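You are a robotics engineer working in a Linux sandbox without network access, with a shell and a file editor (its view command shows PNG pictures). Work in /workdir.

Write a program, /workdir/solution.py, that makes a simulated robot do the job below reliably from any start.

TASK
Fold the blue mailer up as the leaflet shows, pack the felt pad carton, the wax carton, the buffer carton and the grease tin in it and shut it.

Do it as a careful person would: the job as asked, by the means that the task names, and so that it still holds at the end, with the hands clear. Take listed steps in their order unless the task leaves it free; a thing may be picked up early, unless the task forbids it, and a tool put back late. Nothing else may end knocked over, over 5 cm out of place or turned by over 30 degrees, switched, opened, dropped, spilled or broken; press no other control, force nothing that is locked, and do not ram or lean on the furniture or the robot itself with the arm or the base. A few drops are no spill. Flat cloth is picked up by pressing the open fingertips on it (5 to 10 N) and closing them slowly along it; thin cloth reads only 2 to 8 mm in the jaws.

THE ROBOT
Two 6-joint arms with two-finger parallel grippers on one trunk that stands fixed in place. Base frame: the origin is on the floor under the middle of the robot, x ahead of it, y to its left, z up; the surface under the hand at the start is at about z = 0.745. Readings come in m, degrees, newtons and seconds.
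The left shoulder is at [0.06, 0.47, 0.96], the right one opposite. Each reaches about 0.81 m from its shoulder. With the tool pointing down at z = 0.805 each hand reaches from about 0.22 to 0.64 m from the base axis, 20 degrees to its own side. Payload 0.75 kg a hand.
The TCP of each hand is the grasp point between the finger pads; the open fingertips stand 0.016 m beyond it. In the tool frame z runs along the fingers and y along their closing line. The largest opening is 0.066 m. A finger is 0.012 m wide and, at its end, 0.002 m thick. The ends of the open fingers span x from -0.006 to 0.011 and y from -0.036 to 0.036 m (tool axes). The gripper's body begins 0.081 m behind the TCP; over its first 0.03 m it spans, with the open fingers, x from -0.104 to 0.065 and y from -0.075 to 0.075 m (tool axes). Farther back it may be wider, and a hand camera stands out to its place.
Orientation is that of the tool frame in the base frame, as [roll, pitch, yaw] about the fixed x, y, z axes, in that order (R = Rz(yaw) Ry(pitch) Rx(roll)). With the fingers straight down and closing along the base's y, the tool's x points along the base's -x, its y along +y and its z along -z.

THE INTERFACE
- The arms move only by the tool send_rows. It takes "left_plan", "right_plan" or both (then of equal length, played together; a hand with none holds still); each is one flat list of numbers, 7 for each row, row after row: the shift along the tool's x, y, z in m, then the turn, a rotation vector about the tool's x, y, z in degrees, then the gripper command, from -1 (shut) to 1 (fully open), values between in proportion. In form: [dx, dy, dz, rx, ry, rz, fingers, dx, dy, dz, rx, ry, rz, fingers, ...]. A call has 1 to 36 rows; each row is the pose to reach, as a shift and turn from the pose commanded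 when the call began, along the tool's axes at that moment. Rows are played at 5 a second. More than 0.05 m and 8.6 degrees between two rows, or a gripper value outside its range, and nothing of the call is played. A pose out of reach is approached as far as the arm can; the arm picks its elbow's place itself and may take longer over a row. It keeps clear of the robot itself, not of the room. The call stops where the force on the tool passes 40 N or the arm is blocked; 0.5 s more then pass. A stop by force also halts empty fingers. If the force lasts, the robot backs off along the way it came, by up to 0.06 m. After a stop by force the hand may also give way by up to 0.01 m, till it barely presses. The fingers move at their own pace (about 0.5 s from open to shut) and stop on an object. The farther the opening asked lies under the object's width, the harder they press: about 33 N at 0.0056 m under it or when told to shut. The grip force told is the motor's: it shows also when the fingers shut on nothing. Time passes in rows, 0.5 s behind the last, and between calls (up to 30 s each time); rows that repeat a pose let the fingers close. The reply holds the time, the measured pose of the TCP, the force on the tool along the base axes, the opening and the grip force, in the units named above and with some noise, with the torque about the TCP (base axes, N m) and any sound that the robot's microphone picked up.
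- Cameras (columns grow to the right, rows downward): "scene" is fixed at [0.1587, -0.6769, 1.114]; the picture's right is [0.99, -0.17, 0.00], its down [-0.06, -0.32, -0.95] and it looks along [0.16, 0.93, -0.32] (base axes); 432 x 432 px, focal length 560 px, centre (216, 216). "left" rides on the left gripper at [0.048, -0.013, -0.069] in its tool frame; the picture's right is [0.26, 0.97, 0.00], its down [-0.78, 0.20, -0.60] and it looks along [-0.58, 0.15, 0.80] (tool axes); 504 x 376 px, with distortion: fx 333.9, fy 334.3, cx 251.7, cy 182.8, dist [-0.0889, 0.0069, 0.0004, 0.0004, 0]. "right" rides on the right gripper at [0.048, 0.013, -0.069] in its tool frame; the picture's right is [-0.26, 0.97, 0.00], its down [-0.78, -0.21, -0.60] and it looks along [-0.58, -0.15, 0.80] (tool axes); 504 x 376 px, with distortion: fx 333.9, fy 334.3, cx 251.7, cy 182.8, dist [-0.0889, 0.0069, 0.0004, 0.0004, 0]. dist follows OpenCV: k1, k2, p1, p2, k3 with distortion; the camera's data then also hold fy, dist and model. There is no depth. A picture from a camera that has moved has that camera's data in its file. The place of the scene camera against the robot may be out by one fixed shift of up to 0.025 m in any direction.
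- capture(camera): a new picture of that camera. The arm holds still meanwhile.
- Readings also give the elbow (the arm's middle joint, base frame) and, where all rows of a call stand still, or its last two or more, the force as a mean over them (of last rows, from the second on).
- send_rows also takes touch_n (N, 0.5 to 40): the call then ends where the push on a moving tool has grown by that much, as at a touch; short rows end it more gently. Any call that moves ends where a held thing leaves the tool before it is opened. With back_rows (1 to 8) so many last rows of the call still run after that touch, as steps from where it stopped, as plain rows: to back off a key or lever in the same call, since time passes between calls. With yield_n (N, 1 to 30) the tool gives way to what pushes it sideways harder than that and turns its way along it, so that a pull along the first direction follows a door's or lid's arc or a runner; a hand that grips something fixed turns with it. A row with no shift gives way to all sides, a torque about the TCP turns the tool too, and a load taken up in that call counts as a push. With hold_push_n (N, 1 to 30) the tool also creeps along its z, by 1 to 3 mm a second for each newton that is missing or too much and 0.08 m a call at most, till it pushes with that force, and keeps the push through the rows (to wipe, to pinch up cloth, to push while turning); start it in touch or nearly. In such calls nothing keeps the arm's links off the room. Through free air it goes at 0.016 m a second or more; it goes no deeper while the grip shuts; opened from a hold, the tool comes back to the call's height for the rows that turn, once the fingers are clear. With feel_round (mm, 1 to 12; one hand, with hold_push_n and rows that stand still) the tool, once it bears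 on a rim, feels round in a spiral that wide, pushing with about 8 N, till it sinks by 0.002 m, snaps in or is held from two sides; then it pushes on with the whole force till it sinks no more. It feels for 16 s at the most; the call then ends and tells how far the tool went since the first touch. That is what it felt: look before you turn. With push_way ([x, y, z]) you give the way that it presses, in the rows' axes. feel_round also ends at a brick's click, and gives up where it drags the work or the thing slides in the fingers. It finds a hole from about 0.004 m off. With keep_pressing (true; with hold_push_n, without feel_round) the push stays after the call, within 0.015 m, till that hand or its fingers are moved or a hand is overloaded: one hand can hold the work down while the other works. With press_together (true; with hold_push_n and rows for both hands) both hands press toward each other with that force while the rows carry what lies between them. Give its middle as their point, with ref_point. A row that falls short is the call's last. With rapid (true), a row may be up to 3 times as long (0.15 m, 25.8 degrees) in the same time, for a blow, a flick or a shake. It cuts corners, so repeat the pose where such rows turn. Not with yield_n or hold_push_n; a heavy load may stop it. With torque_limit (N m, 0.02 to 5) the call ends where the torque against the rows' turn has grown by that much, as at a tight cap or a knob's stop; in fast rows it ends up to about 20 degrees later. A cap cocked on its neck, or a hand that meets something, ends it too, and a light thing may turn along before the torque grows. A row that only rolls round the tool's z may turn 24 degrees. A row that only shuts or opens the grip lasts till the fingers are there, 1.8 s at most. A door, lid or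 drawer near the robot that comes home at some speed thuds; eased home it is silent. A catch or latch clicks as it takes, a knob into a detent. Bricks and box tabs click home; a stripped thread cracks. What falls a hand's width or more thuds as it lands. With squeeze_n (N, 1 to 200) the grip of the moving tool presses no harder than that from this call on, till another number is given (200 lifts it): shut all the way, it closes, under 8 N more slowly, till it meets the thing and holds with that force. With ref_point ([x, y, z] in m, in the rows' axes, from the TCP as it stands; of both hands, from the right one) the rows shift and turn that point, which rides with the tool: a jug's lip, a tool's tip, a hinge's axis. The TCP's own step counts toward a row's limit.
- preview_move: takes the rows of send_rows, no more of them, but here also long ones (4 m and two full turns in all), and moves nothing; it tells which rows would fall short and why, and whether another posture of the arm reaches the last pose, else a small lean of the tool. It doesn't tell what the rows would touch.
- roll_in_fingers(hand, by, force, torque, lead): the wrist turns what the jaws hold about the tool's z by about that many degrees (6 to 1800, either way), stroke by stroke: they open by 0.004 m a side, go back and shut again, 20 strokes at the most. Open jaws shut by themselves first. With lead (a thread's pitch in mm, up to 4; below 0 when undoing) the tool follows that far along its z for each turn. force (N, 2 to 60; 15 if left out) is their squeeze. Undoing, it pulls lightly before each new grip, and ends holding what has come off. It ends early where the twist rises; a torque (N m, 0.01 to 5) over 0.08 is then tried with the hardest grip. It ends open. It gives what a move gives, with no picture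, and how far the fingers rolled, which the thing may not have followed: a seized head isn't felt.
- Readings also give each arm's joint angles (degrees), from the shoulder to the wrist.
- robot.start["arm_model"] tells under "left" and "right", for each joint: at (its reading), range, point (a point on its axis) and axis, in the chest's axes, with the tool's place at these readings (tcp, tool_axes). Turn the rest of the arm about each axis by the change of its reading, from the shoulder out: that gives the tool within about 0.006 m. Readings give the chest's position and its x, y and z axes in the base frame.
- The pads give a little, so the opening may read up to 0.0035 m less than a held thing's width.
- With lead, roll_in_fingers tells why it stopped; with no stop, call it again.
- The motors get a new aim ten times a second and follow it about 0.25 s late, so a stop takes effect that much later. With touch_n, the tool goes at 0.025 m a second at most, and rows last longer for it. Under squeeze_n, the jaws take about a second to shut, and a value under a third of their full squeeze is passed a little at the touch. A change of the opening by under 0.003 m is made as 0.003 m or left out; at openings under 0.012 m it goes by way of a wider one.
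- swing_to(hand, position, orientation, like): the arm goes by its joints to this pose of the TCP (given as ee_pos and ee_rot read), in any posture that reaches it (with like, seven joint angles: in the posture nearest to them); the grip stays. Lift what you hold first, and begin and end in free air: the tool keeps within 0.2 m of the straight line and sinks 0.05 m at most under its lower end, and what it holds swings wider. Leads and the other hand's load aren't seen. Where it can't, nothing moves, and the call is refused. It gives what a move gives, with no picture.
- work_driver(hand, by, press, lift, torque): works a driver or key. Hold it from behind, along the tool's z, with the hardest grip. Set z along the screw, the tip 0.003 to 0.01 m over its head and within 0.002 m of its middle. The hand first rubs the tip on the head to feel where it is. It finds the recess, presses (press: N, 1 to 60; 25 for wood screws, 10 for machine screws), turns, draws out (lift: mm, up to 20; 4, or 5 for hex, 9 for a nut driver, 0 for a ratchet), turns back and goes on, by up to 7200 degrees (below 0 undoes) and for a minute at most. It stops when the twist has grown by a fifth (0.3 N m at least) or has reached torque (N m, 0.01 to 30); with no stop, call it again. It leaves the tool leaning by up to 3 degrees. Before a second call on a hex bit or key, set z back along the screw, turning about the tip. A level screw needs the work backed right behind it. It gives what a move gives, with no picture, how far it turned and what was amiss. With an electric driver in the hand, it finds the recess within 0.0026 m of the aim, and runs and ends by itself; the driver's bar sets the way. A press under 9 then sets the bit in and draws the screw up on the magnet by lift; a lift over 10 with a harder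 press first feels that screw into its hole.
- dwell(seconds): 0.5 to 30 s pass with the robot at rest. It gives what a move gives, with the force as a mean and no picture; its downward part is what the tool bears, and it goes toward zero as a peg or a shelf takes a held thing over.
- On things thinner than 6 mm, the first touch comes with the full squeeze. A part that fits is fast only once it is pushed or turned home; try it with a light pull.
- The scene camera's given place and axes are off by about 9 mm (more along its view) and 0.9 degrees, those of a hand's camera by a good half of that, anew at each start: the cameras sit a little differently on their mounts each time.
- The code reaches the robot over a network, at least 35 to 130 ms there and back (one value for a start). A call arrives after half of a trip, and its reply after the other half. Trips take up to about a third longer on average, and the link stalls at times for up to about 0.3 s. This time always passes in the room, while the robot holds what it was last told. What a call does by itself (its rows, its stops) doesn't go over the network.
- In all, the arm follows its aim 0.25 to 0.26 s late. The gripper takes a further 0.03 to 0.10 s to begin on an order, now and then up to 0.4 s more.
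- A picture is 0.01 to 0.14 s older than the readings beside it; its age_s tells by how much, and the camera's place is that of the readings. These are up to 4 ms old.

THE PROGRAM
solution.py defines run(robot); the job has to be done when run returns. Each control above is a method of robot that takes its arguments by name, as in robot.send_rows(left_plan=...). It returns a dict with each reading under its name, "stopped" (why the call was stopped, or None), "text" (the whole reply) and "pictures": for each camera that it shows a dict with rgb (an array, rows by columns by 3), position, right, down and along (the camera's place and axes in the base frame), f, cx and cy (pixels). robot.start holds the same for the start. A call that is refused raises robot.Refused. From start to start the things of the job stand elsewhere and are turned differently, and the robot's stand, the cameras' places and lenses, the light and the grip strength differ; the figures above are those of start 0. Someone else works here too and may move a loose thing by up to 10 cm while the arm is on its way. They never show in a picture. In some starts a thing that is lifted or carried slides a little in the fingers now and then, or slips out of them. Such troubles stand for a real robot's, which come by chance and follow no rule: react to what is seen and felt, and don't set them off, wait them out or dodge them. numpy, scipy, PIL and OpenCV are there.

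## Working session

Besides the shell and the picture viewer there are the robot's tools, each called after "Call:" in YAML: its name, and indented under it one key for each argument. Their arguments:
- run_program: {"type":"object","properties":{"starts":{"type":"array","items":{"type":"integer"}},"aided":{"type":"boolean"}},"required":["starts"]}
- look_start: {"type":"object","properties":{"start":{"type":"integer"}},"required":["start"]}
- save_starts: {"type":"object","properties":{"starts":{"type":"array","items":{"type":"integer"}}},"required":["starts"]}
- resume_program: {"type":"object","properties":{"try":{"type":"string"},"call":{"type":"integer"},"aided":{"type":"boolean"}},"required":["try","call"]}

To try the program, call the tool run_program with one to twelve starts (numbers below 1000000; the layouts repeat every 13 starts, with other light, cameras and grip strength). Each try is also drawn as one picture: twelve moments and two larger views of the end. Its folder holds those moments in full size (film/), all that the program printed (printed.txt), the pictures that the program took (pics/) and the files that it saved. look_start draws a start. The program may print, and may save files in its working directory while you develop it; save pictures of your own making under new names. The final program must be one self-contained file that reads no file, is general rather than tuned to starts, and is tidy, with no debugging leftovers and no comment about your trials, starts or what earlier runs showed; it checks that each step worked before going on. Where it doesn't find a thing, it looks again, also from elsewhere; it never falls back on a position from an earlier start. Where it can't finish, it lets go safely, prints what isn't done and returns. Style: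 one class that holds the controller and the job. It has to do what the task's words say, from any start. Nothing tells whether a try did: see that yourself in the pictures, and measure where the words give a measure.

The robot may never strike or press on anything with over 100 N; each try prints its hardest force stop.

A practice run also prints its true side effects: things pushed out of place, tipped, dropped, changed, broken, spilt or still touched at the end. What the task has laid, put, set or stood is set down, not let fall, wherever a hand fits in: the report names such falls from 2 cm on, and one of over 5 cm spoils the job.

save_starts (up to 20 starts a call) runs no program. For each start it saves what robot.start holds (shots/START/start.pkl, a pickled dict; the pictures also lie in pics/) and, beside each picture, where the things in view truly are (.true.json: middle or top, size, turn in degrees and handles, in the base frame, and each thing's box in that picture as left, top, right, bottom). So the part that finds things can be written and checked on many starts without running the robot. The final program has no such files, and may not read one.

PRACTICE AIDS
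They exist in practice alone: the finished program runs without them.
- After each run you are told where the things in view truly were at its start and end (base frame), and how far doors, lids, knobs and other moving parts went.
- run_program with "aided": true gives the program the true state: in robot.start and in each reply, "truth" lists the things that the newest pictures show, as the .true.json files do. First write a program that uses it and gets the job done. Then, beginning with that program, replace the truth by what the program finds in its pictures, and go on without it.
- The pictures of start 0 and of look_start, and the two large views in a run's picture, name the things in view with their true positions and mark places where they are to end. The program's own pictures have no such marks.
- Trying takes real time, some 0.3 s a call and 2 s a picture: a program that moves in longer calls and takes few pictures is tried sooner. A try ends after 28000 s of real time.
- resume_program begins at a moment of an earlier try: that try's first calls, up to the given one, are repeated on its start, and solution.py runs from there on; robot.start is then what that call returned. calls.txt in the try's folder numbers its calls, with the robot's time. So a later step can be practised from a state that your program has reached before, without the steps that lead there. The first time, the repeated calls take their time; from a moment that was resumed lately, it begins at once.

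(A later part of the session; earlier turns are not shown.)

```bash
cd /workdir/dev; cat kin.py base.py true4.py ctl.py e19.py mk.sh p.sh
```

```text
import numpy as np
from scipy.spatial.transform import Rotation as Rot
def RPY(r): return Rot.from_euler('xyz', r, degrees=True).as_matrix()
def toRPY(R): return Rot.from_matrix(R).as_euler('xyz', degrees=True)
def Rx(a):
    c,s=np.cos(np.radians(a)),np.sin(np.radians(a)); return np.array([[1,0,0],[0,c,-s],[0,s,c]])
def Ry(a):
    c,s=np.cos(np.radians(a)),np.sin(np.radians(a)); return np.array([[c,0,s],[0,1,0],[-s,0,c]])
def Rz(a):
    c,s=np.cos(np.radians(a)),np.sin(np.radians(a)); return np.array([[c,-s,0],[s,c,0],[0,0,1]])
def unit(v): v=np.asarray(v,float); return v/np.linalg.norm(v)
DOWN=np.diag([-1.,1,-1])
TOOL=np.array([[0,0,1.],[0,1,0],[-1,0,0]])
SH={'left':np.array([.06,.47,.96]),'right':np.array([.06,-.47,.96])}
SG={'left':-1,'right':1}
LIM=np.array([[-175,175],[-104,70],[2,178],[-175,175],[-105,126],[-175,175]])
LW=0.2
def fk(h,q,full=False):
    s=SG[h]
    R1=Rz(s*q[0]); R2=R1@Ry(q[1]); e=SH[h]+R2@[.05955,0,.3]
    R3=R2@Ry(q[2]-90); w=e+R3@[.3,0,0]
    R4=R3@Rx(s*q[3]); R5=R4@Ry(q[4]); R6=R5@Rx(s*q[5])
    p=w+R6@[LW,0,0]
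    if full: return p,R6@TOOL,e,w,[R1,R2,R3,R4,R5,R6]
    return p,R6@TOOL
def ik(h,p,R,flip=False):
    s=SG[h]; R6=R@TOOL.T; w=p-R6[:,0]*LW-SH[h]
    a=np.degrees(np.arctan2(w[1],w[0])); r=np.hypot(w[0],w[1]); d=np.hypot(r,w[2]); L=np.hypot(.05955,.3)
    if d>L+.3-1e-4: return None
    el=np.degrees(np.arctan2(w[2],r)); A=np.degrees(np.arccos((L*L+d*d-.09)/(2*L*d))); B=np.degrees(np.arccos((.09+d*d-L*L)/(2*.3*d)))
    q2=np.degrees(np.arctan2(.3,.05955))-(el+A); q3=B-el-q2+90
    M=(Rz(a)@Ry(q2+q3-90)).T@R6
    q5=np.degrees(np.arccos(np.clip(M[0,0],-1,1))); q4=np.degrees(np.arctan2(M[1,0],-M[2,0])); q6=np.degrees(np.arctan2(M[0,1],M[0,2]))
    if flip: q5=-q5; q4=(q4+360)%360-180; q6=(q6+360)%360-180
    return np.array([s*a,q2,q3,s*q4,q5,s*q6])
def q6(r,h): a=r[h+'_joint angles']; return np.array(a[:2]+a[3:],float)
import pickle, json
class Stop(Exception): pass
class Dev:
    def __init__(s,robot):
        s.r=robot; s.last=robot.start; s.caps=[]; s.log=[]
        s.cmd={h:[np.array(s.last[h+'_ee_pos']),RPY(s.last[h+'_ee_rot'])] for h in SH}
        s.g={h:1.0 for h in SH}
    def pose(s,h): return np.array(s.last[h+'_ee_pos']),RPY(s.last[h+'_ee_rot'])
    def swing(s,h,p,R):
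        q=ik(h,np.array(p),R)
        r=s.r.swing_to(hand=h,position=[float(x) for x in p],orientation=[float(x) for x in toRPY(R)],like=[float(x) for x in np.insert(q,2,0)])
        s.last=r; s.cmd[h]=[np.array(p,float),R]; return r
    def path(s,ways,step=0.02,turn=5,hold=1,**kw):
        """ways: {hand:[(p,R,g),...]} same count"""
        n=len(next(iter(ways.values()))); rows={h:[] for h in ways}; cur={h:(s.cmd[h][0],s.cmd[h][1],s.g[h]) for h in ways}
        for i in range(n):
            m=1
            for h in ways:
                p,R,g=ways[h][i]; m=max(m,int(np.ceil(np.linalg.norm(p-cur[h][0])/step-1e-6)),int(np.ceil(Rot.from_matrix(cur[h][1].T@R).magnitude()*57.3/turn-1e-6)))
            for h in ways:
                p,R,g=ways[h][i]; p=np.array(p,float); p0,R0,g0=cur[h]; rv=Rot.from_matrix(R0.T@R).as_rotvec()
                if g is None: g=g0
                for k in range(1,m+1): rows[h].append((p0+(p-p0)*k/m,R0@Rot.from_rotvec(rv*k/m).as_matrix(),g0+(g-g0)*k/m))
                cur[h]=(p,R,g)
        for h in ways: rows[h]+=[rows[h][-1]]*hold
        N=len(next(iter(rows.values())))
        for a in range(0,N,36):
            plan={}
            for h in ways:
                p0,R0=s.cmd[h]; L=[]
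                for p,R,g in rows[h][a:a+36]: L+=[*(R0.T@(p-p0)),*Rot.from_matrix(R0.T@R).as_rotvec(degrees=True),g]
                plan[h+'_plan']=[float(x) for x in L]
            r=s.r.send_rows(**plan,**kw); s.last=r
            for h in ways:
                p,R,g=rows[h][a:a+36][-1]; s.cmd[h]=[p,R]; s.g[h]=g
            s.log.append((dict(s.cmd),{k:v for k,v in r.items() if k!='pictures'}))
            sh=[l for l in r['text'].split('\n') if 'out of reach' in l]
            if sh: raise RuntimeError(sh)
            if r['stopped']:
                print('STOPPED',r['stopped'])
                for h in ways: s.cmd[h]=list(s.pose(h))
                if 'touch_n' not in kw: raise Stop()
                break
        return r
    def go(s,h,p=None,R=None,g=None,**kw):
        return s.path({h:[(s.cmd[h][0] if p is None else np.array(p,float),s.cmd[h][1] if R is None else R,g)]},**kw)
    def cap(s,c,tag=''):
        r=s.r.capture(camera=c); s.caps.append(dict(cam=c,tag=tag,pic=r['pictures'][c],truth=r.get('truth'),read={k:v for k,v in s.last.items() if k not in('pictures','truth','arm_model')},cmd=dict(s.cmd)))
        s.truth=r.get('truth'); return r
    def save(s): pickle.dump(s.caps,open('caps.pkl','wb')); pickle.dump(s.log,open('log.pkl','wb'))
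    def show(s,h,tag=''):
        p,R=s.pose(h); pc,Rc=s.cmd[h]
        print(tag,h[0],'p',(p*1000).round(1),'err',((p-pc)*1000).round(1),Rot.from_matrix(R@Rc.T).as_rotvec(degrees=True).round(1),'F',s.last.get(h+'_mean force',s.last[h+'_force']),'w',s.last[h+'_width'],ang(s.last.get('truth')))
SEEN={}
def ang(T):
    if not T: return ''
    o=''
    for t in T:
        if t['name']=='blue mailer' and SEEN.get('M')!=(t['centre'],t['yaw'],t['tilt']): SEEN['M']=(t['centre'],t['yaw'],t['tilt']); o+=' M%s %g t%g'%(t['centre'],t['yaw']+90,t['tilt'])
        if 'now' in t and abs(t['now']-SEEN.get(t['name'],0))>0.6: SEEN[t['name']]=t['now']; o+=' %s=%g'%(''.join(w[0] if w!='lid' else 'L' for w in t['name'].split()[2:]),t['now'])
    return o
def frame(z,x):
    z=unit(z); x=np.array(x,float); x=unit(x-z*(x@z)); return np.column_stack([x,np.cross(z,x),z])
def run(robot):
    d=Dev(robot)
    try: exp(d)
    except Stop: d.cap('scene'); print(ang(d.truth))
    finally: d.save()
DQ={'left':np.array([0.68,0.65,-0.65,-3.04,1.9,-1.74]),'right':np.array([2.5,1.68,-1.55,-7.36,0.78,-2.97])}
OFF={'left':np.array([.0034,-.0033,0]),'right':np.zeros(3)}
MM=np.array([.386,.152,.745]); MR=Rz(6)
def W(u,v,z=0): return MM+MR@np.array([u,v,z])/1000
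def toread(h,p,R):
    q=ik(h,p-OFF[h],R)
    assert q is not None,('reach',h,p)
    return fk(h,q-DQ[h])
def true(d,h):
    p,R=fk(h,ik(h,*d.pose(h))+DQ[h]); return p+OFF[h],R
SAG=np.array([0,1.4,0.5,0,0,0])
def cmdof(h,p,R):
    q=ik(h,p-OFF[h],R)
    assert q is not None,('reach',h,p)
    return fk(h,q-DQ[h]-SAG)
def tipgo(d,h,pts,tip,**kw):
    """pts: (tip position, R, g)"""
    return d.path({h:[(*cmdof(h,p-R@tip,R),g) for p,R,g in pts]},**kw)
def tshow(d,h,tip,tag=''):
    p,R=true(d,h); t=MR.T@(p+R@tip-MM)*1000
    print(tag,h[0],t.round(1),'F',(MR.T@d.last.get(h+'_mean force',d.last[h+'_force'])).round(1),'w',d.last[h+'_width'],ang(d.last.get('truth')))
def tilt(az,t,xdir):
    """fingers lean t deg from straight down toward azimuth az (mailer frame)"""
    z=MR@Rz(az)@[np.sin(np.radians(t)),0,-np.cos(np.radians(t))]
    return frame(z,MR@Rz(xdir)@[1,0,0])
KP=np.radians(1)*np.array([92,265,227,37,37,15.])
FRIC=np.array([.22,.53,.43,.2,.15,.2])
SAGK=np.array([0,.145,.13,.75,.6,0])
def jac(h,q):
    p,R,e,w,Rs=fk(h,q,True); s=SG[h]
    ax=np.array([np.array([0,0,s]),Rs[1][:,1],Rs[2][:,1],s*Rs[3][:,0],Rs[4][:,1],s*Rs[5][:,0]]); o=np.array([SH[h],SH[h],e,w,w,w])
    return np.vstack([np.cross(ax,p-o).T,ax.T])
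def torque(h,q):
    p,R,e,w,Rs=fk(h,q,True); s=SG[h]
    ms=[(0.79,SH[h]+Rs[1]@[.02,0,.23],1),(0.32,e+Rs[2]@[.105,0,0],2),(0.41,e+Rs[2]@[.25,0,0],3),(.115,w+Rs[4]@[.046,0,.01],4),(.6,p+R@[-.025,0,-.095],5)]
    ax=[np.array([0,0,s]),Rs[1][:,1],Rs[2][:,1],s*Rs[3][:,0],Rs[4][:,1],s*Rs[5][:,0]]; o=[SH[h],SH[h],e,w,w,w]
    return np.array([sum(np.cross(c-o[j],[0,0,-9.81*ma])@ax[j] for ma,c,k in ms if k>=j) for j in range(6)])
T0=np.array([0.002,0,.016])
def tipof(side,g): return np.array([0.002,side*0.0165*(g+1),.016])
class Ctl:
    def __init__(s,d):
        s.d=d; s.des={}; s.sg={h:np.zeros(6) for h in SH}; s.F={h:np.zeros(3) for h in SH}; s.bias={h:np.zeros(6) for h in SH}
        for h in SH: s.des[h]=s.true(h)
        s.A={}; s.chk=d.r.chk if type(d.r).__name__=='Fake' else None
    def qread(s,h): return ik(h,*s.d.pose(h))
    def true(s,h):
        p,R=fk(h,s.qread(h)+DQ[h]); return p+OFF[h],R
    def qof(s,h,p,R):
        q=ik(h,p-OFF[h],R)
        assert q is not None,('reach',h,p)
        assert np.all((q>LIM[:,0])&(q<LIM[:,1])),('limit',h,q)
        return q-DQ[h]
    def aim(s,h,q,F): return q-SAGK*torque(h,q)+FRIC*s.sg[h]+jac(h,q)[:3].T@F/KP+s.bias[h]
    def swing(s,h,p,R,tip=T0):
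        p=p-R@tip
        if s.chk:
            q0=s.qof(h,*s.des[h])+DQ[h]; q1=s.qof(h,p,R)+DQ[h]
            for a in np.linspace(0,1,15): s.chk(h,*fk(h,q0+(q1-q0)*a),s.d.g[h],s.A,MM,MR,s)
        s.sg[h]=np.zeros(6); s.F[h]=np.zeros(3); s.d.swing(h,*fk(h,s.aim(h,s.qof(h,p,R),np.zeros(3)))); s.des[h]=(p,R)
    def move(s,ways,tips={},step=0.02,turn=5,hold=2,**kw):
        """ways {h:[(p|None,R|None,g|None,F|None)]}, p = tip"""
        d=s.d; rows={h:[] for h in ways}; cur={}; qp={}
        for h in ways:
            t=tips.get(h,T0); cur[h]=(s.des[h][0]+s.des[h][1]@t,s.des[h][1],d.g[h],s.F[h]); qp[h]=s.qof(h,*s.des[h])
        for i in range(len(next(iter(ways.values())))):
            nx={}; m=1
            for h in ways:
                w=list(ways[h][i])+[None]*5; A0=dict(s.A) if h==next(iter(ways)) else A0; s.A.update(w[4] or {}); nx[h]=tuple(c if a is None else (np.array(a,float) if k!=2 else a) for k,(a,c) in enumerate(zip(w,cur[h])))
                m=max(m,int(np.ceil(np.linalg.norm(nx[h][0]-cur[h][0])/step-1e-6)),int(np.ceil(Rot.from_matrix(cur[h][1].T@nx[h][1]).magnitude()*57.3/turn-1e-6)))
            for h in ways:
                p0,R0,g0,F0=cur[h]; p,R,g,F=nx[h]; rv=Rot.from_matrix(R0.T@R).as_rotvec()
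                for k in range(1,m+1):
                    a=k/m; Rk=R0@Rot.from_rotvec(rv*a).as_matrix(); pk=p0+(p-p0)*a-Rk@tips.get(h,T0); q=s.qof(h,pk,Rk)
                    s.sg[h]=np.clip(s.sg[h]+(q-qp[h])/.15,-1,1); qp[h]=q
                    rows[h].append((*fk(h,s.aim(h,q,F0+(F-F0)*a)),g0+(g-g0)*a))
                    if s.chk: s.chk(h,pk,Rk,g0+(g-g0)*a,{n:A0.get(n,0)+(v-A0.get(n,0))*a for n,v in s.A.items()},MM,MR,s)
                s.des[h]=(pk,Rk); s.F[h]=F
            cur=nx
        return d.path(rows,step=0.049,turn=8.5,hold=hold,**kw)
    def go(s,h,p=None,R=None,g=None,F=None,tip=T0,**kw): return s.move({h:[(p,R,g,F)]},{h:tip},**kw)
    def settle(s,h,tol=0.0008,n=4):
        for k in range(n):
            p,R=s.true(h)
            if np.linalg.norm(p-s.des[h][0])<tol: break
            q=s.qof(h,*s.des[h]); qr=s.qread(h); e=q-qr; big=abs(e)>.06
            qc=ik(h,*s.d.cmd[h]); ns=np.where(big,np.sign(e),s.sg[h])
            s.bias[h]+=np.where(big&(ns*s.sg[h]>.5),e*.7,np.where(big&(ns*s.sg[h]<-.5),e*.7,0)); s.sg[h]=ns
            s.d.path({h:[(*fk(h,s.aim(h,q,s.F[h])),None)]},hold=1)
    def show(s,h,tip=T0,tag=''):
        d=s.d; p,R=s.true(h); t=MR.T@(p+R@tip-MM)*1000; e=MR.T@(p+R@tip-s.des[h][0]-s.des[h][1]@tip)*1000
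        print(tag,h[0],t.round(1),'e',e.round(1),'F',(MR.T@d.last.get(h+'_mean force',d.last[h+'_force'])).round(0),'w',round(d.last[h+'_width']*1000,1),ang(d.last.get('truth')),[l for l in d.last['text'].split('\n') if 'sound' in l or 'click' in l] or '')
def Md(v): return MR@np.array(v,float)
CEN={'back wall':(94.1,0),'front wall':(-93.9,0),'lid':(186.5,0),'tuck flap':(275.5,0)}
for sd,sg in (('left',1),('right',-1)):
    for k,v in {'back ear':(92.6,127.6),'front ear':(-92.6,127.6),'lid wing':(187,116.3),'outer wall':(0,135.9),'wall top':(0,171.7),'inner wall':(0,207.1)}.items(): CEN[sd+' '+k]=(v[0],sg*v[1])
def resync(d):
    global MM,MR
    T={t['name']:t for t in (d.last.get('truth') or [])}; A=[];B=[]
    for k,t in T.items():
        if k=='blue mailer': A.append((0,0)); B.append(t['centre'][:2])
        elif k[12:] in CEN and t['centre'][2]<.7485: A.append(CEN[k[12:]]); B.append(t['centre'][:2])
    if len(A)<2: print('no resync'); return
    A=np.array(A)/1000; B=np.array(B); a=A-A.mean(0); b=B-B.mean(0)
    MR=Rz(np.degrees(np.arctan2((a[:,0]*b[:,1]-a[:,1]*b[:,0]).sum(),(a*b).sum()))); MM=np.array([*(B.mean(0)-MR[:2,:2]@A.mean(0)),.745])
def tipm(c,h,T): p,R=c.true(h); return MR.T@(p+R@T-MM)*1000
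def now(d,name):
    for t in d.last.get('truth') or []:
        if t['name']=='blue mailer '+name: return t['now']
    return np.nan
def ori(az,t,roll): return MR@Rz(az)@Ry(-t)@Rz(roll)@np.diag([1.,-1,-1])
def face(az,t,n,xs):
    z=ori(az,t,0)[:,2]; n=MR@n; y=unit(n-z*(n@z)); x=np.cross(y,z)
    if x@(MR@xs)<0: x,y=-x,-y
    return np.column_stack([x,y,z])
def cs(a): return np.cos(np.radians(a)),np.sin(np.radians(a))
def snd(d): return [l for l in d.last['text'].split('\n') if 'sound' in l.lower() or 'click' in l] or ''
def hold(c,h,uv,R,N=24,g=1,tip=T0,z0=90):
    c.swing(h,W(*uv,z0)-R[:,2]*.03,R,tip); c.move({h:[(W(*uv,12),R,g,[0,0,0])]},{h:tip},hold=0); c.go(h,W(*uv,3),F=[0,0,-N],step=.004,tip=tip); c.show(h,tip,'hold')
def back(c,h,dist=.05,up=.05,g=None):
    p,R=c.des[h]; c.move({h:[(p+[0,0,.008],R,g,[0,0,0]),(p-R[:,2]*dist+[0,0,up],)]},{h:np.zeros(3)},hold=0)
def drag(c,du):
    global MM
    d=c.d; h='left'; c.swing(h,W(60,0,100),tilt(0,0,180)); d.cap('scene')
    c.go(h,W(60,0,10),g=1); c.go(h,W(60,0,3),F=[0,0,-12],step=.003); c.go(h,W(60+du,0,3),step=.008); c.go(h,W(60+du,0,100),F=[0,0,0]); MM=W(du*.8,0); resync(d)
CAP=True
def pry(c,h,e,inw,r,roll,name,t=7,N=6,A=35,off=4):
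    d=c.d; R=ori(inw,t,roll); n=Rz(inw)[:2,0]; T=tipof(np.sign(-R[2,1]),1); e=np.array(e,float); a=e-n*off
    c.move({h:[(W(*a,40),R,1,[0,0,0]),(W(*a,6),)]},{h:T},hold=0)
    c.go(h,W(*a,-2),F=[0,0,-2],tip=T,step=.004,hold=1); z=tipm(c,h,T)[2]
    c.move({h:[(W(*(e+n*1.5),z),R,1,Md([*(n*N),-1]))]},{h:T},step=.003,hold=2); p=tipm(c,h,T)
    c.move({h:[(W(*(e+n*(1.5+r*(1-cs(x)[0]))),z+r*cs(x)[1]),R,1,Md([*(n*N),2])) for x in np.arange(5,A+1,5)]},{h:T},hold=0); m=now(d,name)
    c.move({h:[(None,None,1,[0,0,0]),(W(*(e-n*10),z+r*cs(A)[1]+5),)]},{h:T},hold=0)
    print(name,'z0 %.1f adv %.1f max %g rest %g'%(z,(p[:2]-e)@n,m,now(d,name))); return now(d,name)
def bw(th,r,v,o=2):
    n=np.array([-cs(th)[1],0,cs(th)[0]]); rad=np.array([n[2],0,-n[0]]); return n,rad,W(*(np.array([61.5,v,1.5])+rad*r-n*o))
def wall(s,th,r,v,o=2):
    n=np.array([-s*cs(th)[1],0,cs(th)[0]]); rad=np.array([s*cs(th)[0],0,cs(th)[1]]); return n,rad,W(*(np.array([s*61.5,v,1.5])+rad*r-n*o))
def rehome(c,h,dz=.04):
    """after a resume: make the commanded pose known"""
    p,R=c.true(h); c.swing(h,p+[0,0,dz],R,np.zeros(3))
def fork(c,s,A,name):
    d=c.d; h='left'
    for k in range(3):
        if pry(c,h,(s*90,157.3),-90,57,-90,name,N=6,A=35)>5: break
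        resync(d)
    resync(d)
    def Rf(th): n,rad,_=wall(s,th,0,0); return face(-90-s*np.interp(th,[0,45,90,135],[0,5,10,0]),np.interp(th,[0,40],[56,64]),n,rad)
    R=Rf(0); T=tipof(np.sign(-R[2,1]),1)
    c.go(h,W(s*100,190,90),tip=T); c.swing(h,W(s*105,180,70),R,T); c.go(h,W(s*105,165,6),tip=T,hold=0); c.go(h,W(s*105,165,-2),F=[0,0,-2],tip=T,step=.004); z=tipm(c,h,T)[2]
    c.move({h:[(W(s*p[0],*p[1:]),R,1,[0,0,0]) for p in ((105,160,z+2),(108,120,z+2),(112,100,z+3),(116,78,z+7))]},{h:T},step=.008,hold=0); c.show(h,T,'in')
    c.move({h:[(wall(s,a,np.interp(a,[10,40],[58,72 if s>0 else 58]),75)[2],Rf(a),1,None,{'bw' if s>0 else 'fw':a}) for a in range(10,A+1,5)]},{h:T},hold=0); c.show(h,T,A)
    c.move({h:[(wall(s,a,72 if s>0 else 58,75)[2],Rf(a),1,None,{'bw' if s>0 else 'fw':max(a,A*.55-7)}) for a in np.linspace(A-10,A*.5-12,6)]},{h:T},hold=0)
    p,R=c.des[h]; c.go(h,p-R[:,2]*.11,tip=np.zeros(3)); c.show(h,T,'rest')
def via(c,h,pts,R=None,g=None):
    """straight lines of the tip through mailer-frame points; the turn to R is made on the last leg"""
    c.move({h:[(W(*p),R if i==len(pts)-1 else None,g,[0,0,0]) for i,p in enumerate(pts)]},step=.04,turn=8,hold=0)

ABBR={'front wall':'fw','back wall':'bw','lid':'lid','tuck flap':'flap'}
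for sd in ('left','right'):
    for k,v in {'back ear':'be','front ear':'fe','lid wing':'w','outer wall':'ow','wall top':'wt','inner wall':'iw'}.items(): ABBR[sd+' '+k]=sd[0]+v
def at(c,x,y,hd,**A):
    global MM,MR
    MM=np.array([x,y,.745]); MR=Rz(hd); c.A.update(A)
def pry1(c,h,e,inw,roll,name,N=16,A=35,sq=5,t0=2.2,off=1.5):
    """one hand: far finger presses the parent panel, near finger squeezes the edge, tool rolls about the far finger"""
    d=c.d; n=Rz(inw)[:2,0]; e=np.array(e,float); R=ori(inw,t0,roll); sd=np.sign(R[2,1]); a=e+n*(66-off)
    g=1-sq/33; TA=tipof(sd,1); TB=tipof(-sd,g)
    c.move({h:[(W(*a,40),R,1,[0,0,0]),(W(*a,9),)]},{h:TA},hold=1); c.settle(h)
    c.go(h,W(*a,3),F=[0,0,-N],tip=TA,step=.003,hold=2); zb=tipm(c,h,tipof(-sd,1)); za=tipm(c,h,TA)
    c.move({h:[(None,None,g)]},{h:TA},hold=3); w=d.last[h+'_width']
    o=''
    for x in (8,20,A):
        c.move({h:[(None,ori(inw,t0-x,roll))]},{h:TA},turn=3,hold=1); o+=' %g(w%.1f)'%(now(d,name),d.last[h+'_width']*1000)
    c.move({h:[(None,ori(inw,t0-A*.3,roll)),(None,None,1),(W(*(a-n*4),30),None,1,[0,0,0]),(W(*(a-n*4),60),R)]},{h:TA},hold=0)
    print(name,'A',za.round(1),'B',zb.round(1),'w',w,o,'rest',now(d,name)); return now(d,name)
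def earpt(s,sd,th,ep,rho,r,o):
    n=np.array([-s*cs(th)[1],0,cs(th)[0]]); rad=np.array([s*cs(th)[0],0,cs(th)[1]]); V=np.array([0,sd,0.])
    a=cs(ep)[0]*V+cs(ep)[1]*n; m=-cs(ep)[1]*V+cs(ep)[0]*n
    return m,W(*(np.array([s*61.5,sd*100,1.5])+rad*r+a*rho-m*o))
def ear(c,h,s,sd,R,E=160,th=78,r=32):
    d=c.d; nm=('left' if sd>0 else 'right')+(' back' if s>0 else ' front')+' ear'; k=ABBR[nm]
    def way(e,f=1):
        m,p=earpt(s,sd,th,e,40,r,np.interp(e,[0,90,160],[17,5,12])); return (p,R,-1,Md(m*f*max(0,e)/40),{k:max(e,c.A.get(k,0)) if f else E*.555-5})
    p=way(-35)[0]; c.move({h:[(p+Md([0,sd*.07,.05]),R,-1),(p,)]},hold=0); a0=-35
    for A in (45,105,E):
        c.move({h:[way(e) for e in np.linspace(a0,A,6)[1:]]},hold=1); a0=A; c.show(h,T0,A)
    c.move({h:[way(e,0) for e in np.linspace(E-15,60,5)]},hold=0); c.go(h,way(60)[0]+Md([0,sd*.04,.06])); c.show(h,T0,'rest')
def exp(d):
    np.set_printoptions(suppress=True)
    c=Ctl(d); at(c,.397,.155,8,bw=77,lw=-31,lbe=-9,rbe=-11,fw=80,lfe=-16,rfe=-16); d.cap('scene'); resync(d); rehome(c,'left',.01); rehome(c,'right',.01)
    via(c,'left',[(-80,220,130)],g=-1); R=ori(-90,35,-90); c.swing('left',W(-100,210,90),R)
    hold(c,'right',(-5,-65),ori(80,30,0),N=15,g=0); resync(d)
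    ear(c,'left',-1,1,R)
    R=ori(-75,42,90); via(c,'left',[(0,230,100)]); c.swing('left',W(60,230,90),R)
    ear(c,'left',1,1,R); d.cap('scene'); resync(d)
    back(c,'right',.12,.08); via(c,'left',[(-10,170,130)]); 
    hold(c,'left',(-8,25),ori(-80,12,0),N=15,g=0,z0=110); resync(d)
    R=ori(90,38,90); c.swing('right',W(-90,-220,90),R); ear(c,'right',-1,-1,R)
    R=ori(75,42,-90); via(c,'right',[(0,-230,100)]); c.swing('right',W(60,-230,90),R); ear(c,'right',1,-1,R)
    back(c,'left',.1,.03); d.cap('scene'); d.cap('left'); d.cap('right')
#!/bin/bash
cd /workdir; cat dev/kin.py dev/base.py "$@" > solution.py
#!/bin/bash
# print head of the newest run's printed.txt (the part the tool cuts off)
f=$(ls -d /workdir/runs/* | tail -1)/printed.txt; head -c $(( $(stat -c %s $f) > 1900 ? $(stat -c %s $f) - 1900 : 0 )) $f | cut -c1-170
```

```bash
cd /workdir/dev; cat geo.py dry.py srch.py sheet.py e16.py e17.py e18.py
```

```text
import numpy as np, cv2
from kin import *
def mir(P): return [(u,-v) for u,v in P]
PAN={ # name: parent, hinge point, outward dir, polygon
'base':(None,None,None,[(-61.5,-103.4),(61.5,-103.4),(61.5,103.4),(-61.5,103.4)]),
'fw':('base',(-61.5,0),(-1,0),[(-61.5,100),(-126.5,100),(-126.5,10),(-116.5,4),(-116.5,-4),(-126.5,-10),(-126.5,-100),(-61.5,-100)]),
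'bw':('base',(61.5,0),(1,0),[(61.5,-100),(126.3,-100),(126.3,100),(61.5,100)]),
'lid':('bw',(126.3,0),(1,0),[(126.3,-92),(246.3,-92),(246.3,92),(126.3,92)]),
'flap':('lid',(246.3,0),(1,0),[(246.3,87),(285.3,87),(295.2,83.7),(302.4,75.4),(304.5,65),(304.5,-65),(302.4,-75.4),(295.2,-83.7),(285.3,-87),(246.3,-87)])}
for sd,sg in (('l',1),('r',-1)):
    f=(lambda P:P) if sg>0 else mir
    ear=[(63,100),(124.4,100),(122.4,132.2),(108.7,157.3),(67,157.3),(63,155.3)]
    PAN[sd+'fe']=('fw',(0,sg*100),(0,sg),f([(-u,v) for u,v in ear])); PAN[sd+'be']=('bw',(0,sg*100),(0,sg),f(ear))
    PAN[sd+'w']=('lid',(0,sg*92),(0,sg),f([(129.2,92),(239.5,92),(219.9,147.7),(180.1,147.8),(157.6,133.3),(142,119.1),(133.3,105.7)]))
    PAN[sd+'ow']=('base',(0,sg*103.4),(0,sg),f([(-63,103.4),(63,103.4),(63,168.3),(-63,168.3)]))
    PAN[sd+'wt']=(sd+'ow',(0,sg*168.3),(0,sg),f([(-59,168.3),(59,168.3),(59,175),(-59,175)]))
    PAN[sd+'iw']=(sd+'wt',(0,sg*175),(0,sg),f([(-59,175),(59,175),(55.9,239.2),(-55.9,239.2)]))
def frames(A):
    F={}
    for k,(par,hp,o,_) in PAN.items():
        if par is None: F[k]=(np.eye(3),np.zeros(3)); continue
        R=Rot.from_rotvec(np.radians(A.get(k,0))*np.array([o[1],-o[0],0])).as_matrix(); h=np.array([*hp,1.5]); Rp,tp=F[par]
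        F[k]=(Rp@R,Rp@(h-R@h)+tp)
    return F
def _samp(P,d=4):
    P=np.array(P,float); lo,hi=P.min(0),P.max(0); g=np.stack(np.meshgrid(np.arange(lo[0],hi[0],d),np.arange(lo[1],hi[1],d)),-1).reshape(-1,2)
    g=g[[cv2.pointPolygonTest(P.astype('f'),(float(a),float(b)),False)>0 for a,b in g]]
    e=np.vstack([np.linspace(a,b,int(np.linalg.norm(a-b)/2)+2) for a,b in zip(P,np.roll(P,1,0))]); q=np.vstack([g,e]); return np.c_[q,np.full(len(q),1.5)]
SAMP={k:_samp(v[3]) for k,v in PAN.items()}
from scipy.spatial import ConvexHull
def box(x,y,z): return np.array([(a,b,c) for a in x for b in y for c in z],float)
from functools import lru_cache
@lru_cache(None)
def parts(h,w):
    P={}
    for s,n in ((1,'f+'),(-1,'f-')):
        P[n]=np.vstack([box((-4,8),(s*w/2,s*(w/2+2)),(16,)),box((-26,30),(s*(w/2+6),s*(w/2+28.5)),(-44,)),box((-26,30),(s*(w/2+8),s*(w/2+30)),(-81,))])
    yc=-13 if h=='left' else 13
    P['rail']=box((-33,33),(-75,75),(-111,-81)); P['d405']=np.vstack([box((-102,),(-22,22),(-95,)),box((-112,),(-22,22),(-118,)),box((-63,),(-22,22),(-112,)),box((-72,),(-22,22),(-138,)),box((-33,),(-22,22),(-140,-112))])
    P['cam']=box((30,65),(yc-20,yc+20),(-105,-64)); P['body']=box((-35,35),(-35,35),(-215,-111))
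    return {k:(v,ConvexHull(v).equations) for k,v in P.items()}
def clear(h,p,R,w,A,skip=()):
    """p (mm, mailer frame), R: TCP pose. returns {panel:(dist,part)}"""
    F=frames(A); out={}
    for k in PAN:
        if k in skip: continue
        X=(SAMP[k]@F[k][0].T+F[k][1]-p)@R
        out[k]=min(((X@E[:,:3].T+E[:,3]).max(1).min()-1.5,n) for n,(V,E) in parts(h,round(w)).items())
    out['table']=min(((V@R.T+p)[:,2].min(),n) for n,(V,E) in parts(h,round(w)).items() if n[0]!='f')
    return out
def edges(V):
    return np.vstack([np.linspace(V[a],V[b],8) for s in ConvexHull(V).simplices for a,b in ((s[0],s[1]),(s[1],s[2]))])
@lru_cache(None)
def cloud(h,w): return np.vstack([edges(V) for V,E in parts(h,w).values()])
def hands(L,Rr):
    (p,R,w),(q,Q,x)=L,Rr; X=(cloud('left',round(w))@R.T+p-q)@Q
    return min((X@E[:,:3].T+E[:,3]).max(1).min() for V,E in parts('right',round(x)).values())
def platform(h,p,R,w):
    """base frame mm"""
    X=cloud(h,round(w))@R.T+p; return np.maximum(X[:,0]-172,X[:,2]-840).min()
def ori(az,t,roll):
    """fingers lean t toward azimuth az; roll 0: hand camera on the upper (leading) side, 90: camera to the left of az"""
    return Rz(az)@Ry(-t)@Rz(roll)@np.diag([1.,-1,-1])
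def draw(A,grips,views=((-60,25),(180,5),(90,5),(180,89)),S=1.0,size=380,ctr=(20,0,70)):
    ims=[]; F=frames(A); polys=[]
    for k in PAN:
        P=np.c_[PAN[k][3],np.full(len(PAN[k][3]),1.5)]@F[k][0].T+F[k][1]; polys.append((P,(200,130,60)))
    for h,p,R,w in grips:
        for n,(V,E) in parts(h,round(w)).items(): polys.append((V@R.T+p,(60,60,200) if h=='right' else (60,160,60)))
    for az,el in views:
        d=-Rz(az)@Ry(-el)@[1,0,0]; r=unit(np.cross(d,[0,0,1])); dn=np.cross(d,r); im=np.full((size,size,3),255,np.uint8)
        for P,c in sorted(polys,key=lambda q:-(q[0]@d).mean()):
            q=np.int32(np.c_[(P-ctr)@r,(P-ctr)@dn]*S*.75+size/2); q=q if c[0]==200 else cv2.convexHull(q)
            o=im.copy(); cv2.fillPoly(o,[q],c); im=cv2.addWeighted(o,.4,im,.6,0); cv2.polylines(im,[q],True,(0,0,0),1,cv2.LINE_AA)
        ims.append(im)
    return np.hstack(ims)
import sys,pickle,runpy,os,io,contextlib; sys.path.insert(0,'/workdir/dev')
from kin import *
class Fake:
    class Refused(Exception): pass
    def __init__(s,n):
        s.start=pickle.load(open(f'/workdir/shots/{n}/start.pkl','rb'))
        if len(sys.argv)>2:
            import glob; L=pickle.load(open(glob.glob(f'/workdir/runs/{int(sys.argv[2]):03d}_*/log.pkl')[0],'rb')); s.start.update(L[-1][1])
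        s.start['truth']=None; s.s=dict(s.start); s.c={h:[np.array(s.s[h+'_ee_pos']),RPY(s.s[h+'_ee_rot'])] for h in SH}; s.trace=[]; s.g={h:1 for h in SH}
    def chk(s,h,p,R,g,A,MM,MR,c):
        import geo,srch
        w=(g+1)*33; pm=MR.T@(p-MM)*1000; Rm=MR.T@R; P=srch.pts(A); o=s.__dict__.setdefault('worst',{})
        def note(k,v):
            if v<3: o[k]=min(o.get(k,99),round(v))
        for hh,(pp,RR,ww) in {h:(pm,Rm,w),**{k:(MR.T@(c.des[k][0]-MM)*1000,MR.T@c.des[k][1],(c.d.g[k]+1)*33) for k in SH if k!=h}}.items():
            for k,X in P.items():
                X=(X-pp)@RR
                if np.linalg.norm(X,axis=1).min()>260: continue
                for n,(V,E) in geo.parts(hh,round(ww)).items():
                    v=(X@E[:,:3].T+E[:,3]).max(1).min()-1.5
                    if n[0]!='f' or v<-2.5: note(f'{hh[0]}.{n}/{k}',v)
            note(hh[0]+'/table',min((V@RR.T+pp)[:,2].min() for n,(V,E) in geo.parts(hh,round(ww)).items() if n[0]!='f'))
        note(h[0]+'/platform',geo.platform(h,p*1000,R,w)-5)
        k='left' if h=='right' else 'right'; H={h:(p*1000,R,w),k:(c.des[k][0]*1000,c.des[k][1],(c.d.g[k]+1)*33)}
        if np.linalg.norm(H[h][0]-H[k][0])<400: note('hands-10',geo.hands(H['left'],H['right'])-10)
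    def rep(s):
        if s.__dict__.get('worst'):
            import traceback; f=[x for x in traceback.extract_stack() if x.filename.endswith('solution.py') and x.name not in('run','path','move','go','swing','via')]
            seen=s.__dict__.setdefault('seen',{}); new={k:v for k,v in s.worst.items() if v<seen.get(k,99)-3}; seen.update(new); s.worst={}
            if new: print(f[-1].name,f[-1].line[:40],new,file=sys.stderr)
        for h in SH: s.s[h+'_ee_pos']=list(s.c[h][0]); s.s[h+'_ee_rot']=list(toRPY(s.c[h][1])); s.s[h+'_width']=(s.g[h]+1)*.033
        return dict(s.s)
    def swing_to(s,hand,position,orientation,like=None): s.c[hand]=[np.array(position),RPY(orientation)]; return s.rep()
    def send_rows(s,left_plan=None,right_plan=None,**k):
        for h,pl in (('left',left_plan),('right',right_plan)):
            if pl is None: continue
            a=np.array(pl).reshape(-1,7); assert len(a)<=36; d=np.diff(np.vstack([np.zeros(7),a]),axis=0); assert np.linalg.norm(d[:,:3],axis=1).max()<=.05
            p,R=s.c[h]; s.c[h]=[p+R@a[-1,:3],R@Rot.from_rotvec(a[-1,3:6],degrees=True).as_matrix()]; s.g[h]=a[-1,6]
        return s.rep()
    def capture(s,camera): return s.rep()
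    def dwell(s,seconds): return s.rep()
if __name__=='__main__':
    os.chdir('/tmp')
    with contextlib.redirect_stdout(io.StringIO()): runpy.run_path('/workdir/solution.py')['run'](Fake(int(sys.argv[1])))
    print('dry ok')
from geo import *
import itertools
np.set_printoptions(suppress=True,precision=0)
def world(p,R,c): M=Rz(c[2]); return M@p/1000+[c[0],c[1],.745],M@R
def jm(h,p,R,c,flip=False):
    q=ik(h,*world(p,R,c),flip)
    if q is None: return -99
    return min((q-LIM[:,0]).min(),(LIM[:,1]-q).min(),abs(q[4])-5)
def pts(A,skip=()):
    F=frames(A); return {k:SAMP[k][::3]@F[k][0].T+F[k][1] for k in PAN if k not in skip}
def fast(h,p,R,w,P,nofinger=()):
    out=(99,'')
    for k,X in P.items():
        X=(X-p)@R
        for n,(V,E) in parts(h,round(w)).items():
            if n[0]=='f' and k in nofinger: continue
            dd=(X@E[:,:3].T+E[:,3]).max(1).min()-1.5
            if dd<out[0]: out=(dd,k+':'+n)
    for n,(V,E) in parts(h,round(w)).items():
        if n[0]!='f':
            dd=(V@R.T+p)[:,2].min()
            if dd<out[0]: out=(dd,'table:'+n)
    return out
def search(h,tip,T,w,A,c,azs,ts,rolls,nofinger=(),skip=(),top=5,cap=15):
    P=pts(A,skip); res=[]
    for az,t,r in itertools.product(azs,ts,rolls):
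        R=ori(az,t,r); p=tip-R@(T(R) if callable(T) else T); m=jm(h,p,R,c)
        if m<5: continue
        pw,Rw=world(p,R,c)
        if platform(h,pw*1000,Rw,w)<5: continue
        cl,n=fast(h,p,R,w,P,nofinger); res.append((min(cl,cap)+min(m,20)*.2,az,t,r,round(cl),n,round(m)))
    res.sort(reverse=True); return [r[1:] for r in res[:top]]
def cs(a): return np.cos(np.radians(a)),np.sin(np.radians(a))
def bw(th,r,v,o=2):
    n=np.array([-cs(th)[1],0,cs(th)[0]]); rad=np.array([n[2],0,-n[0]]); return np.array([61.5,v,1.5])+rad*r-n*o
T0=np.array([2,0,16.])
if __name__=='__main__':
    for v in (30,0):
      for th in (55,70,85,100,120,150,175):
        print(v,th,search('left',bw(th,62,v),T0,0,dict(bw=th),(.386,.152,6),range(-180,-85,10),range(10,66,10),range(0,360,45),nofinger=('bw',),top=3))
import sys,pickle,cv2,numpy as np,glob
def sheet(run,sel=None,cols=3,scale=1.0,gamma=1.0,out='/tmp/a.png'):
    d=glob.glob(f'/workdir/runs/{int(run):03d}_*')[0]
    C=pickle.load(open(d+'/caps.pkl','rb'))
    idx=list(range(len(C))) if sel is None else sel
    ims=[]
    for i in idx:
        c=C[i]; im=c['pic']['rgb'][:,:,::-1]
        if c['cam']!='scene' and c['pic']['down'][2]>0: im=im[::-1,::-1]
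        if c['cam']=='scene': im=cv2.resize(np.ascontiguousarray(im),(376,376),interpolation=cv2.INTER_AREA); im=np.pad(im,((0,0),(64,64),(0,0)))
        im=(255*(im/255.)**gamma).astype(np.uint8); im=cv2.resize(im,None,fx=scale,fy=scale,interpolation=cv2.INTER_CUBIC if scale>1 else cv2.INTER_AREA)
        cv2.putText(im,f"{i} {c['cam'][0]} {c['tag']}",(3,14),0,0.5,(0,255,255),1); ims.append(im)
    while len(ims)%cols: ims.append(np.zeros_like(ims[0]))
    cv2.imwrite(out,np.vstack([np.hstack(ims[r:r+cols]) for r in range(0,len(ims),cols)]))
if __name__=='__main__':
    a=sys.argv
    sel=None if len(a)<3 or a[2]=='all' else list(eval(a[2]))
    sheet(a[1],sel,int(a[3]) if len(a)>3 else 3,float(a[4]) if len(a)>4 else 1,float(a[5]) if len(a)>5 else 1)
def stage1(c):
    d=c.d; h='left'
    c.swing(h,W(90,165,110),ori(-90,7,-90))
    hold(c,'right',(-70,-60),ori(70,35,0),N=22); d.cap('scene'); resync(d)
    for k in range(3):
        if pry(c,h,(90,157.3),-90,57,-90,'left back ear',N=6,A=35)>5: break
        resync(d)
    resync(d)
    def Rf(th): n,rad,_=bw(th,0,0); return face(np.interp(th,[0,45,90,135],[-90,-95,-100,-90]),np.interp(th,[0,40],[56,64]),n,rad)
    R=Rf(0); T=tipof(np.sign(-R[2,1]),1)
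    c.go(h,W(100,190,90),tip=T); c.swing(h,W(105,180,70),R,T); c.go(h,W(105,165,6),tip=T,hold=0); c.go(h,W(105,165,-2),F=[0,0,-2],tip=T,step=.004); z=tipm(c,h,T)[2]
    c.move({h:[(W(*p),R,1,[0,0,0]) for p in ((105,160,z+2),(108,120,z+2),(112,100,z+3),(118,78,z+7))]},{h:T},step=.008,hold=0)
    c.move({h:[(bw(a,np.interp(a,[10,40],[58,72]),75)[2],Rf(a)) for a in range(10,126,5)]},{h:T},hold=0)
    c.move({h:[(bw(a,72,75)[2],Rf(a)) for a in range(115,44,-10)]},{h:T},hold=0)
    p,R=c.des[h]; c.go(h,p-R[:,2]*.11,tip=np.zeros(3)); c.show(h,T,'rest')
def R2(th): return ori(np.interp(th,[50,85],[-110,-148]),np.interp(th,[50,85,120,175],[62,52,45,28]),60)
def exp(d):
    np.set_printoptions(suppress=True)
    c=Ctl(d); h='left'; stage1(c); d.cap('scene'); resync(d)
    R=R2(50); p=bw(46,58,80)[2]
    c.move({h:[(p-R[:,2]*.12,R,-1),(p,R)]},hold=1); c.show(h,T0,'in')
    def way(a):
        n,rad,p=bw(a,np.interp(a,[90,120],[60,57]),np.interp(a,[55,85],[80,55])); f=max(0,min(a-58,.45*a+7.5))*.39/57.3/.06
        return (p,R2(a),-1,Md(n*f-rad*f*np.interp(a,[70,110,140,175],[0.3,.9,.6,.1])))
    for A in (70,90,105,120):
        c.move({h:[way(a) for a in (A-10,A-5,A)]},hold=1); c.show(h,T0,A)
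    d.cap('scene')
    p,R=c.des['right']; c.move({'right':[(p+[0,0,.006],R,1,[0,0,0]),(p+Md([-.02,-.07,.03]),),(p+Md([0,-.2,.12]),)]},{'right':np.zeros(3)}); c.show(h,T0,'alone')
    for A in (135,150,165,180):
        c.move({h:[way(a) for a in (A-10,A-5,A)]},hold=1); c.show(h,T0,A)
        if A==150: d.cap('scene')
    d.cap('scene')
    for A in (150,120):
        c.move({h:[way(a)[:3]+(way(a)[3]*(A-80)/200,) for a in range(A+25,A-1,-5)]},hold=1); c.show(h,T0,A)
    c.move({h:[way(a)[:3]+([0,0,0],) for a in range(115,69,-5)]},hold=1); c.show(h,T0,'rest'); d.cap('scene')
    p,R=c.des[h]; c.go(h,p-R[:,2]*.12,tip=np.zeros(3)); c.show(h,T0,'rest')
def exp(d):
    np.set_printoptions(suppress=True)
    c=Ctl(d); h='left'; at(c,.370,.139,8,bw=80,lw=-31,lbe=-9,rbe=-11); d.cap('scene'); rehome(c,'left'); rehome(c,'right')
    via(c,h,[(150,260,150),(0,290,150)]); c.swing(h,W(-70,220,130),ori(0,2,90))
    Rh=ori(72,44,0)
    hold(c,'right',(-20,-50),Rh,N=12,g=-1); c.go('right',W(30,-55,3),step=.008); back(c,'right',.12,.05); d.cap('scene'); at(c,.400,.153,10); resync(d)
    via(c,h,[(-80,0,100)]); d.cap('left'); resync(d)
    for N,sq in ((14,5),(20,7)):
        if pry1(c,h,(-118,0),0,90,'front wall',N=N,sq=sq)>6: break
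    d.cap('left'); resync(d); c.A.update(fw=12)
    via(c,h,[(-80,120,110)]); R=ori(0,22,180); T=np.array([-.004,0,.016]); v=0
    c.swing(h,W(-110,120,110),ori(0,15,90))
    hold(c,'right',(22,-80),ori(82,44,0),N=20,g=-1); resync(d)
    R=ori(0,15,90); v=-25
    def way(a):
        n,rad,p=wall(-1,a,np.interp(a,[10,50,90],[65,60,55]),v,np.interp(a,[10,50],[7,2])); f=max(0,min(a-12,.45*a+7.5))*.39/57.3/.055
        return (p,R,.3,Md(n*f),dict(fw=max(a,12)))
    T=tipof(np.sign(-R[2,1]),.3)
    c.move({h:[(W(-135,v,70),R,.3),(W(-132,v,6),)]},{h:T}); a0=10
    for A in (30,60,90,120,135,145,155):
        c.move({h:[way(a) for a in range(a0+5,A+1,5)]},{h:T},hold=2); c.show(h,T,A); a0=A
    d.cap('scene')
    c.move({h:[way(a)[:3]+(way(a)[3]*max(0,a-80)/150,dict(fw=max(a,78))) for a in range(150,64,-5)]},{h:T},hold=1); c.show(h,T,'rest')
    c.go(h,W(-95,v,110),tip=T); back(c,'right',.08,.08); d.cap('scene'); print(ang(d.truth))
def exp(d):
    np.set_printoptions(suppress=True)
    c=Ctl(d); h='left'; at(c,.395,.154,9,bw=77,lw=-31,lbe=-9,rbe=-11,fw=8.3); d.cap('scene'); resync(d); rehome(c,'left',.01); rehome(c,'right',.01)
    hold(c,'right',(22,-80),ori(82,44,0),N=20,g=-1); resync(d)
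    R=ori(0,15,90); v=-25
    def way(a):
        n,rad,p=wall(-1,a,65 if a<69 else 57,v,1.5); f=max(0,min(a-8,.45*a+7.5))*.39/57.3/.06
        if a<69: p=p+Md([.36,0,-.93])*.008
        return (p,R,.3,Md(n*f),dict(fw=max(a,8)))
    T=tipof(np.sign(-R[2,1]),.3)
    c.move({h:[(W(-133,v,70),R,.3),(W(-131,v,8),),(W(-129,v,2),)]},{h:T}); c.settle(h); c.show(h,T); a0=5
    for A in (30,60,90,120,135,145,155):
        c.move({h:[way(a) for a in range(a0+5,A+1,5)]},{h:T},hold=2); c.show(h,T,A); a0=A
    d.cap('scene')
    c.move({h:[way(a)[:3]+(way(a)[3]*max(0,a-80)/150,dict(fw=max(a,78))) for a in range(150,64,-5)]},{h:T},hold=1); c.show(h,T,'rest')
    c.go(h,W(-95,v,110),tip=T); back(c,'right',.08,.08); d.cap('scene'); print(ang(d.truth))
```

View /workdir/start0/pics/000_scene.png

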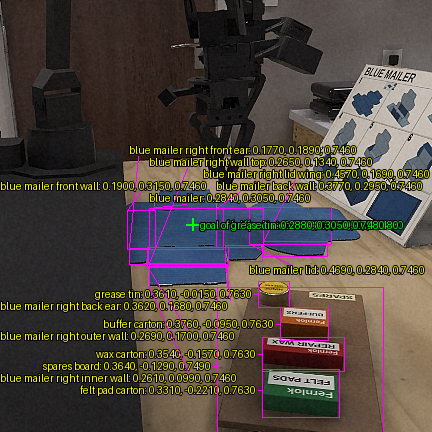

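```bash
cd /workdir; sed -i 's/R=ori(75,42,-90); via/R=ori(75,42,90); via/' dev/e19.py; dev/mk.sh dev/true4.py dev/ctl.py dev/e19.py; python3 dev/dry.py 4 39
```

```text
dry okear c.move({h:[way(e) for e in np.linspace(a {'l.f+/lfe': -5, 'l.f-/lfe': -4}
ear c.move({h:[way(e,0) for e in np.linspace {'l.f+/lfe': -9}
ear p=way(-35)[0]; c.move({h:[(p+Md([0,sd*.0 {'l.f-/lbe': -7, 'l.rail/lw': -1}
ear c.move({h:[way(e) for e in np.linspace(a {'l.f+/lbe': -5}
ear c.move({h:[way(e) for e in np.linspace(a {'r.f+/rfe': -3, 'r.f-/rfe': -5}
ear c.move({h:[way(e,0) for e in np.linspace {'r.f-/rfe': -9}
ear p=way(-35)[0]; c.move({h:[(p+Md([0,sd*.0 {'r.rail/rw': -12, 'r.f+/rbe': -3, 'r.f-/rbe': -8}
ear c.move({h:[way(e) for e in np.linspace(a {'r.d405/rw': -1}
```

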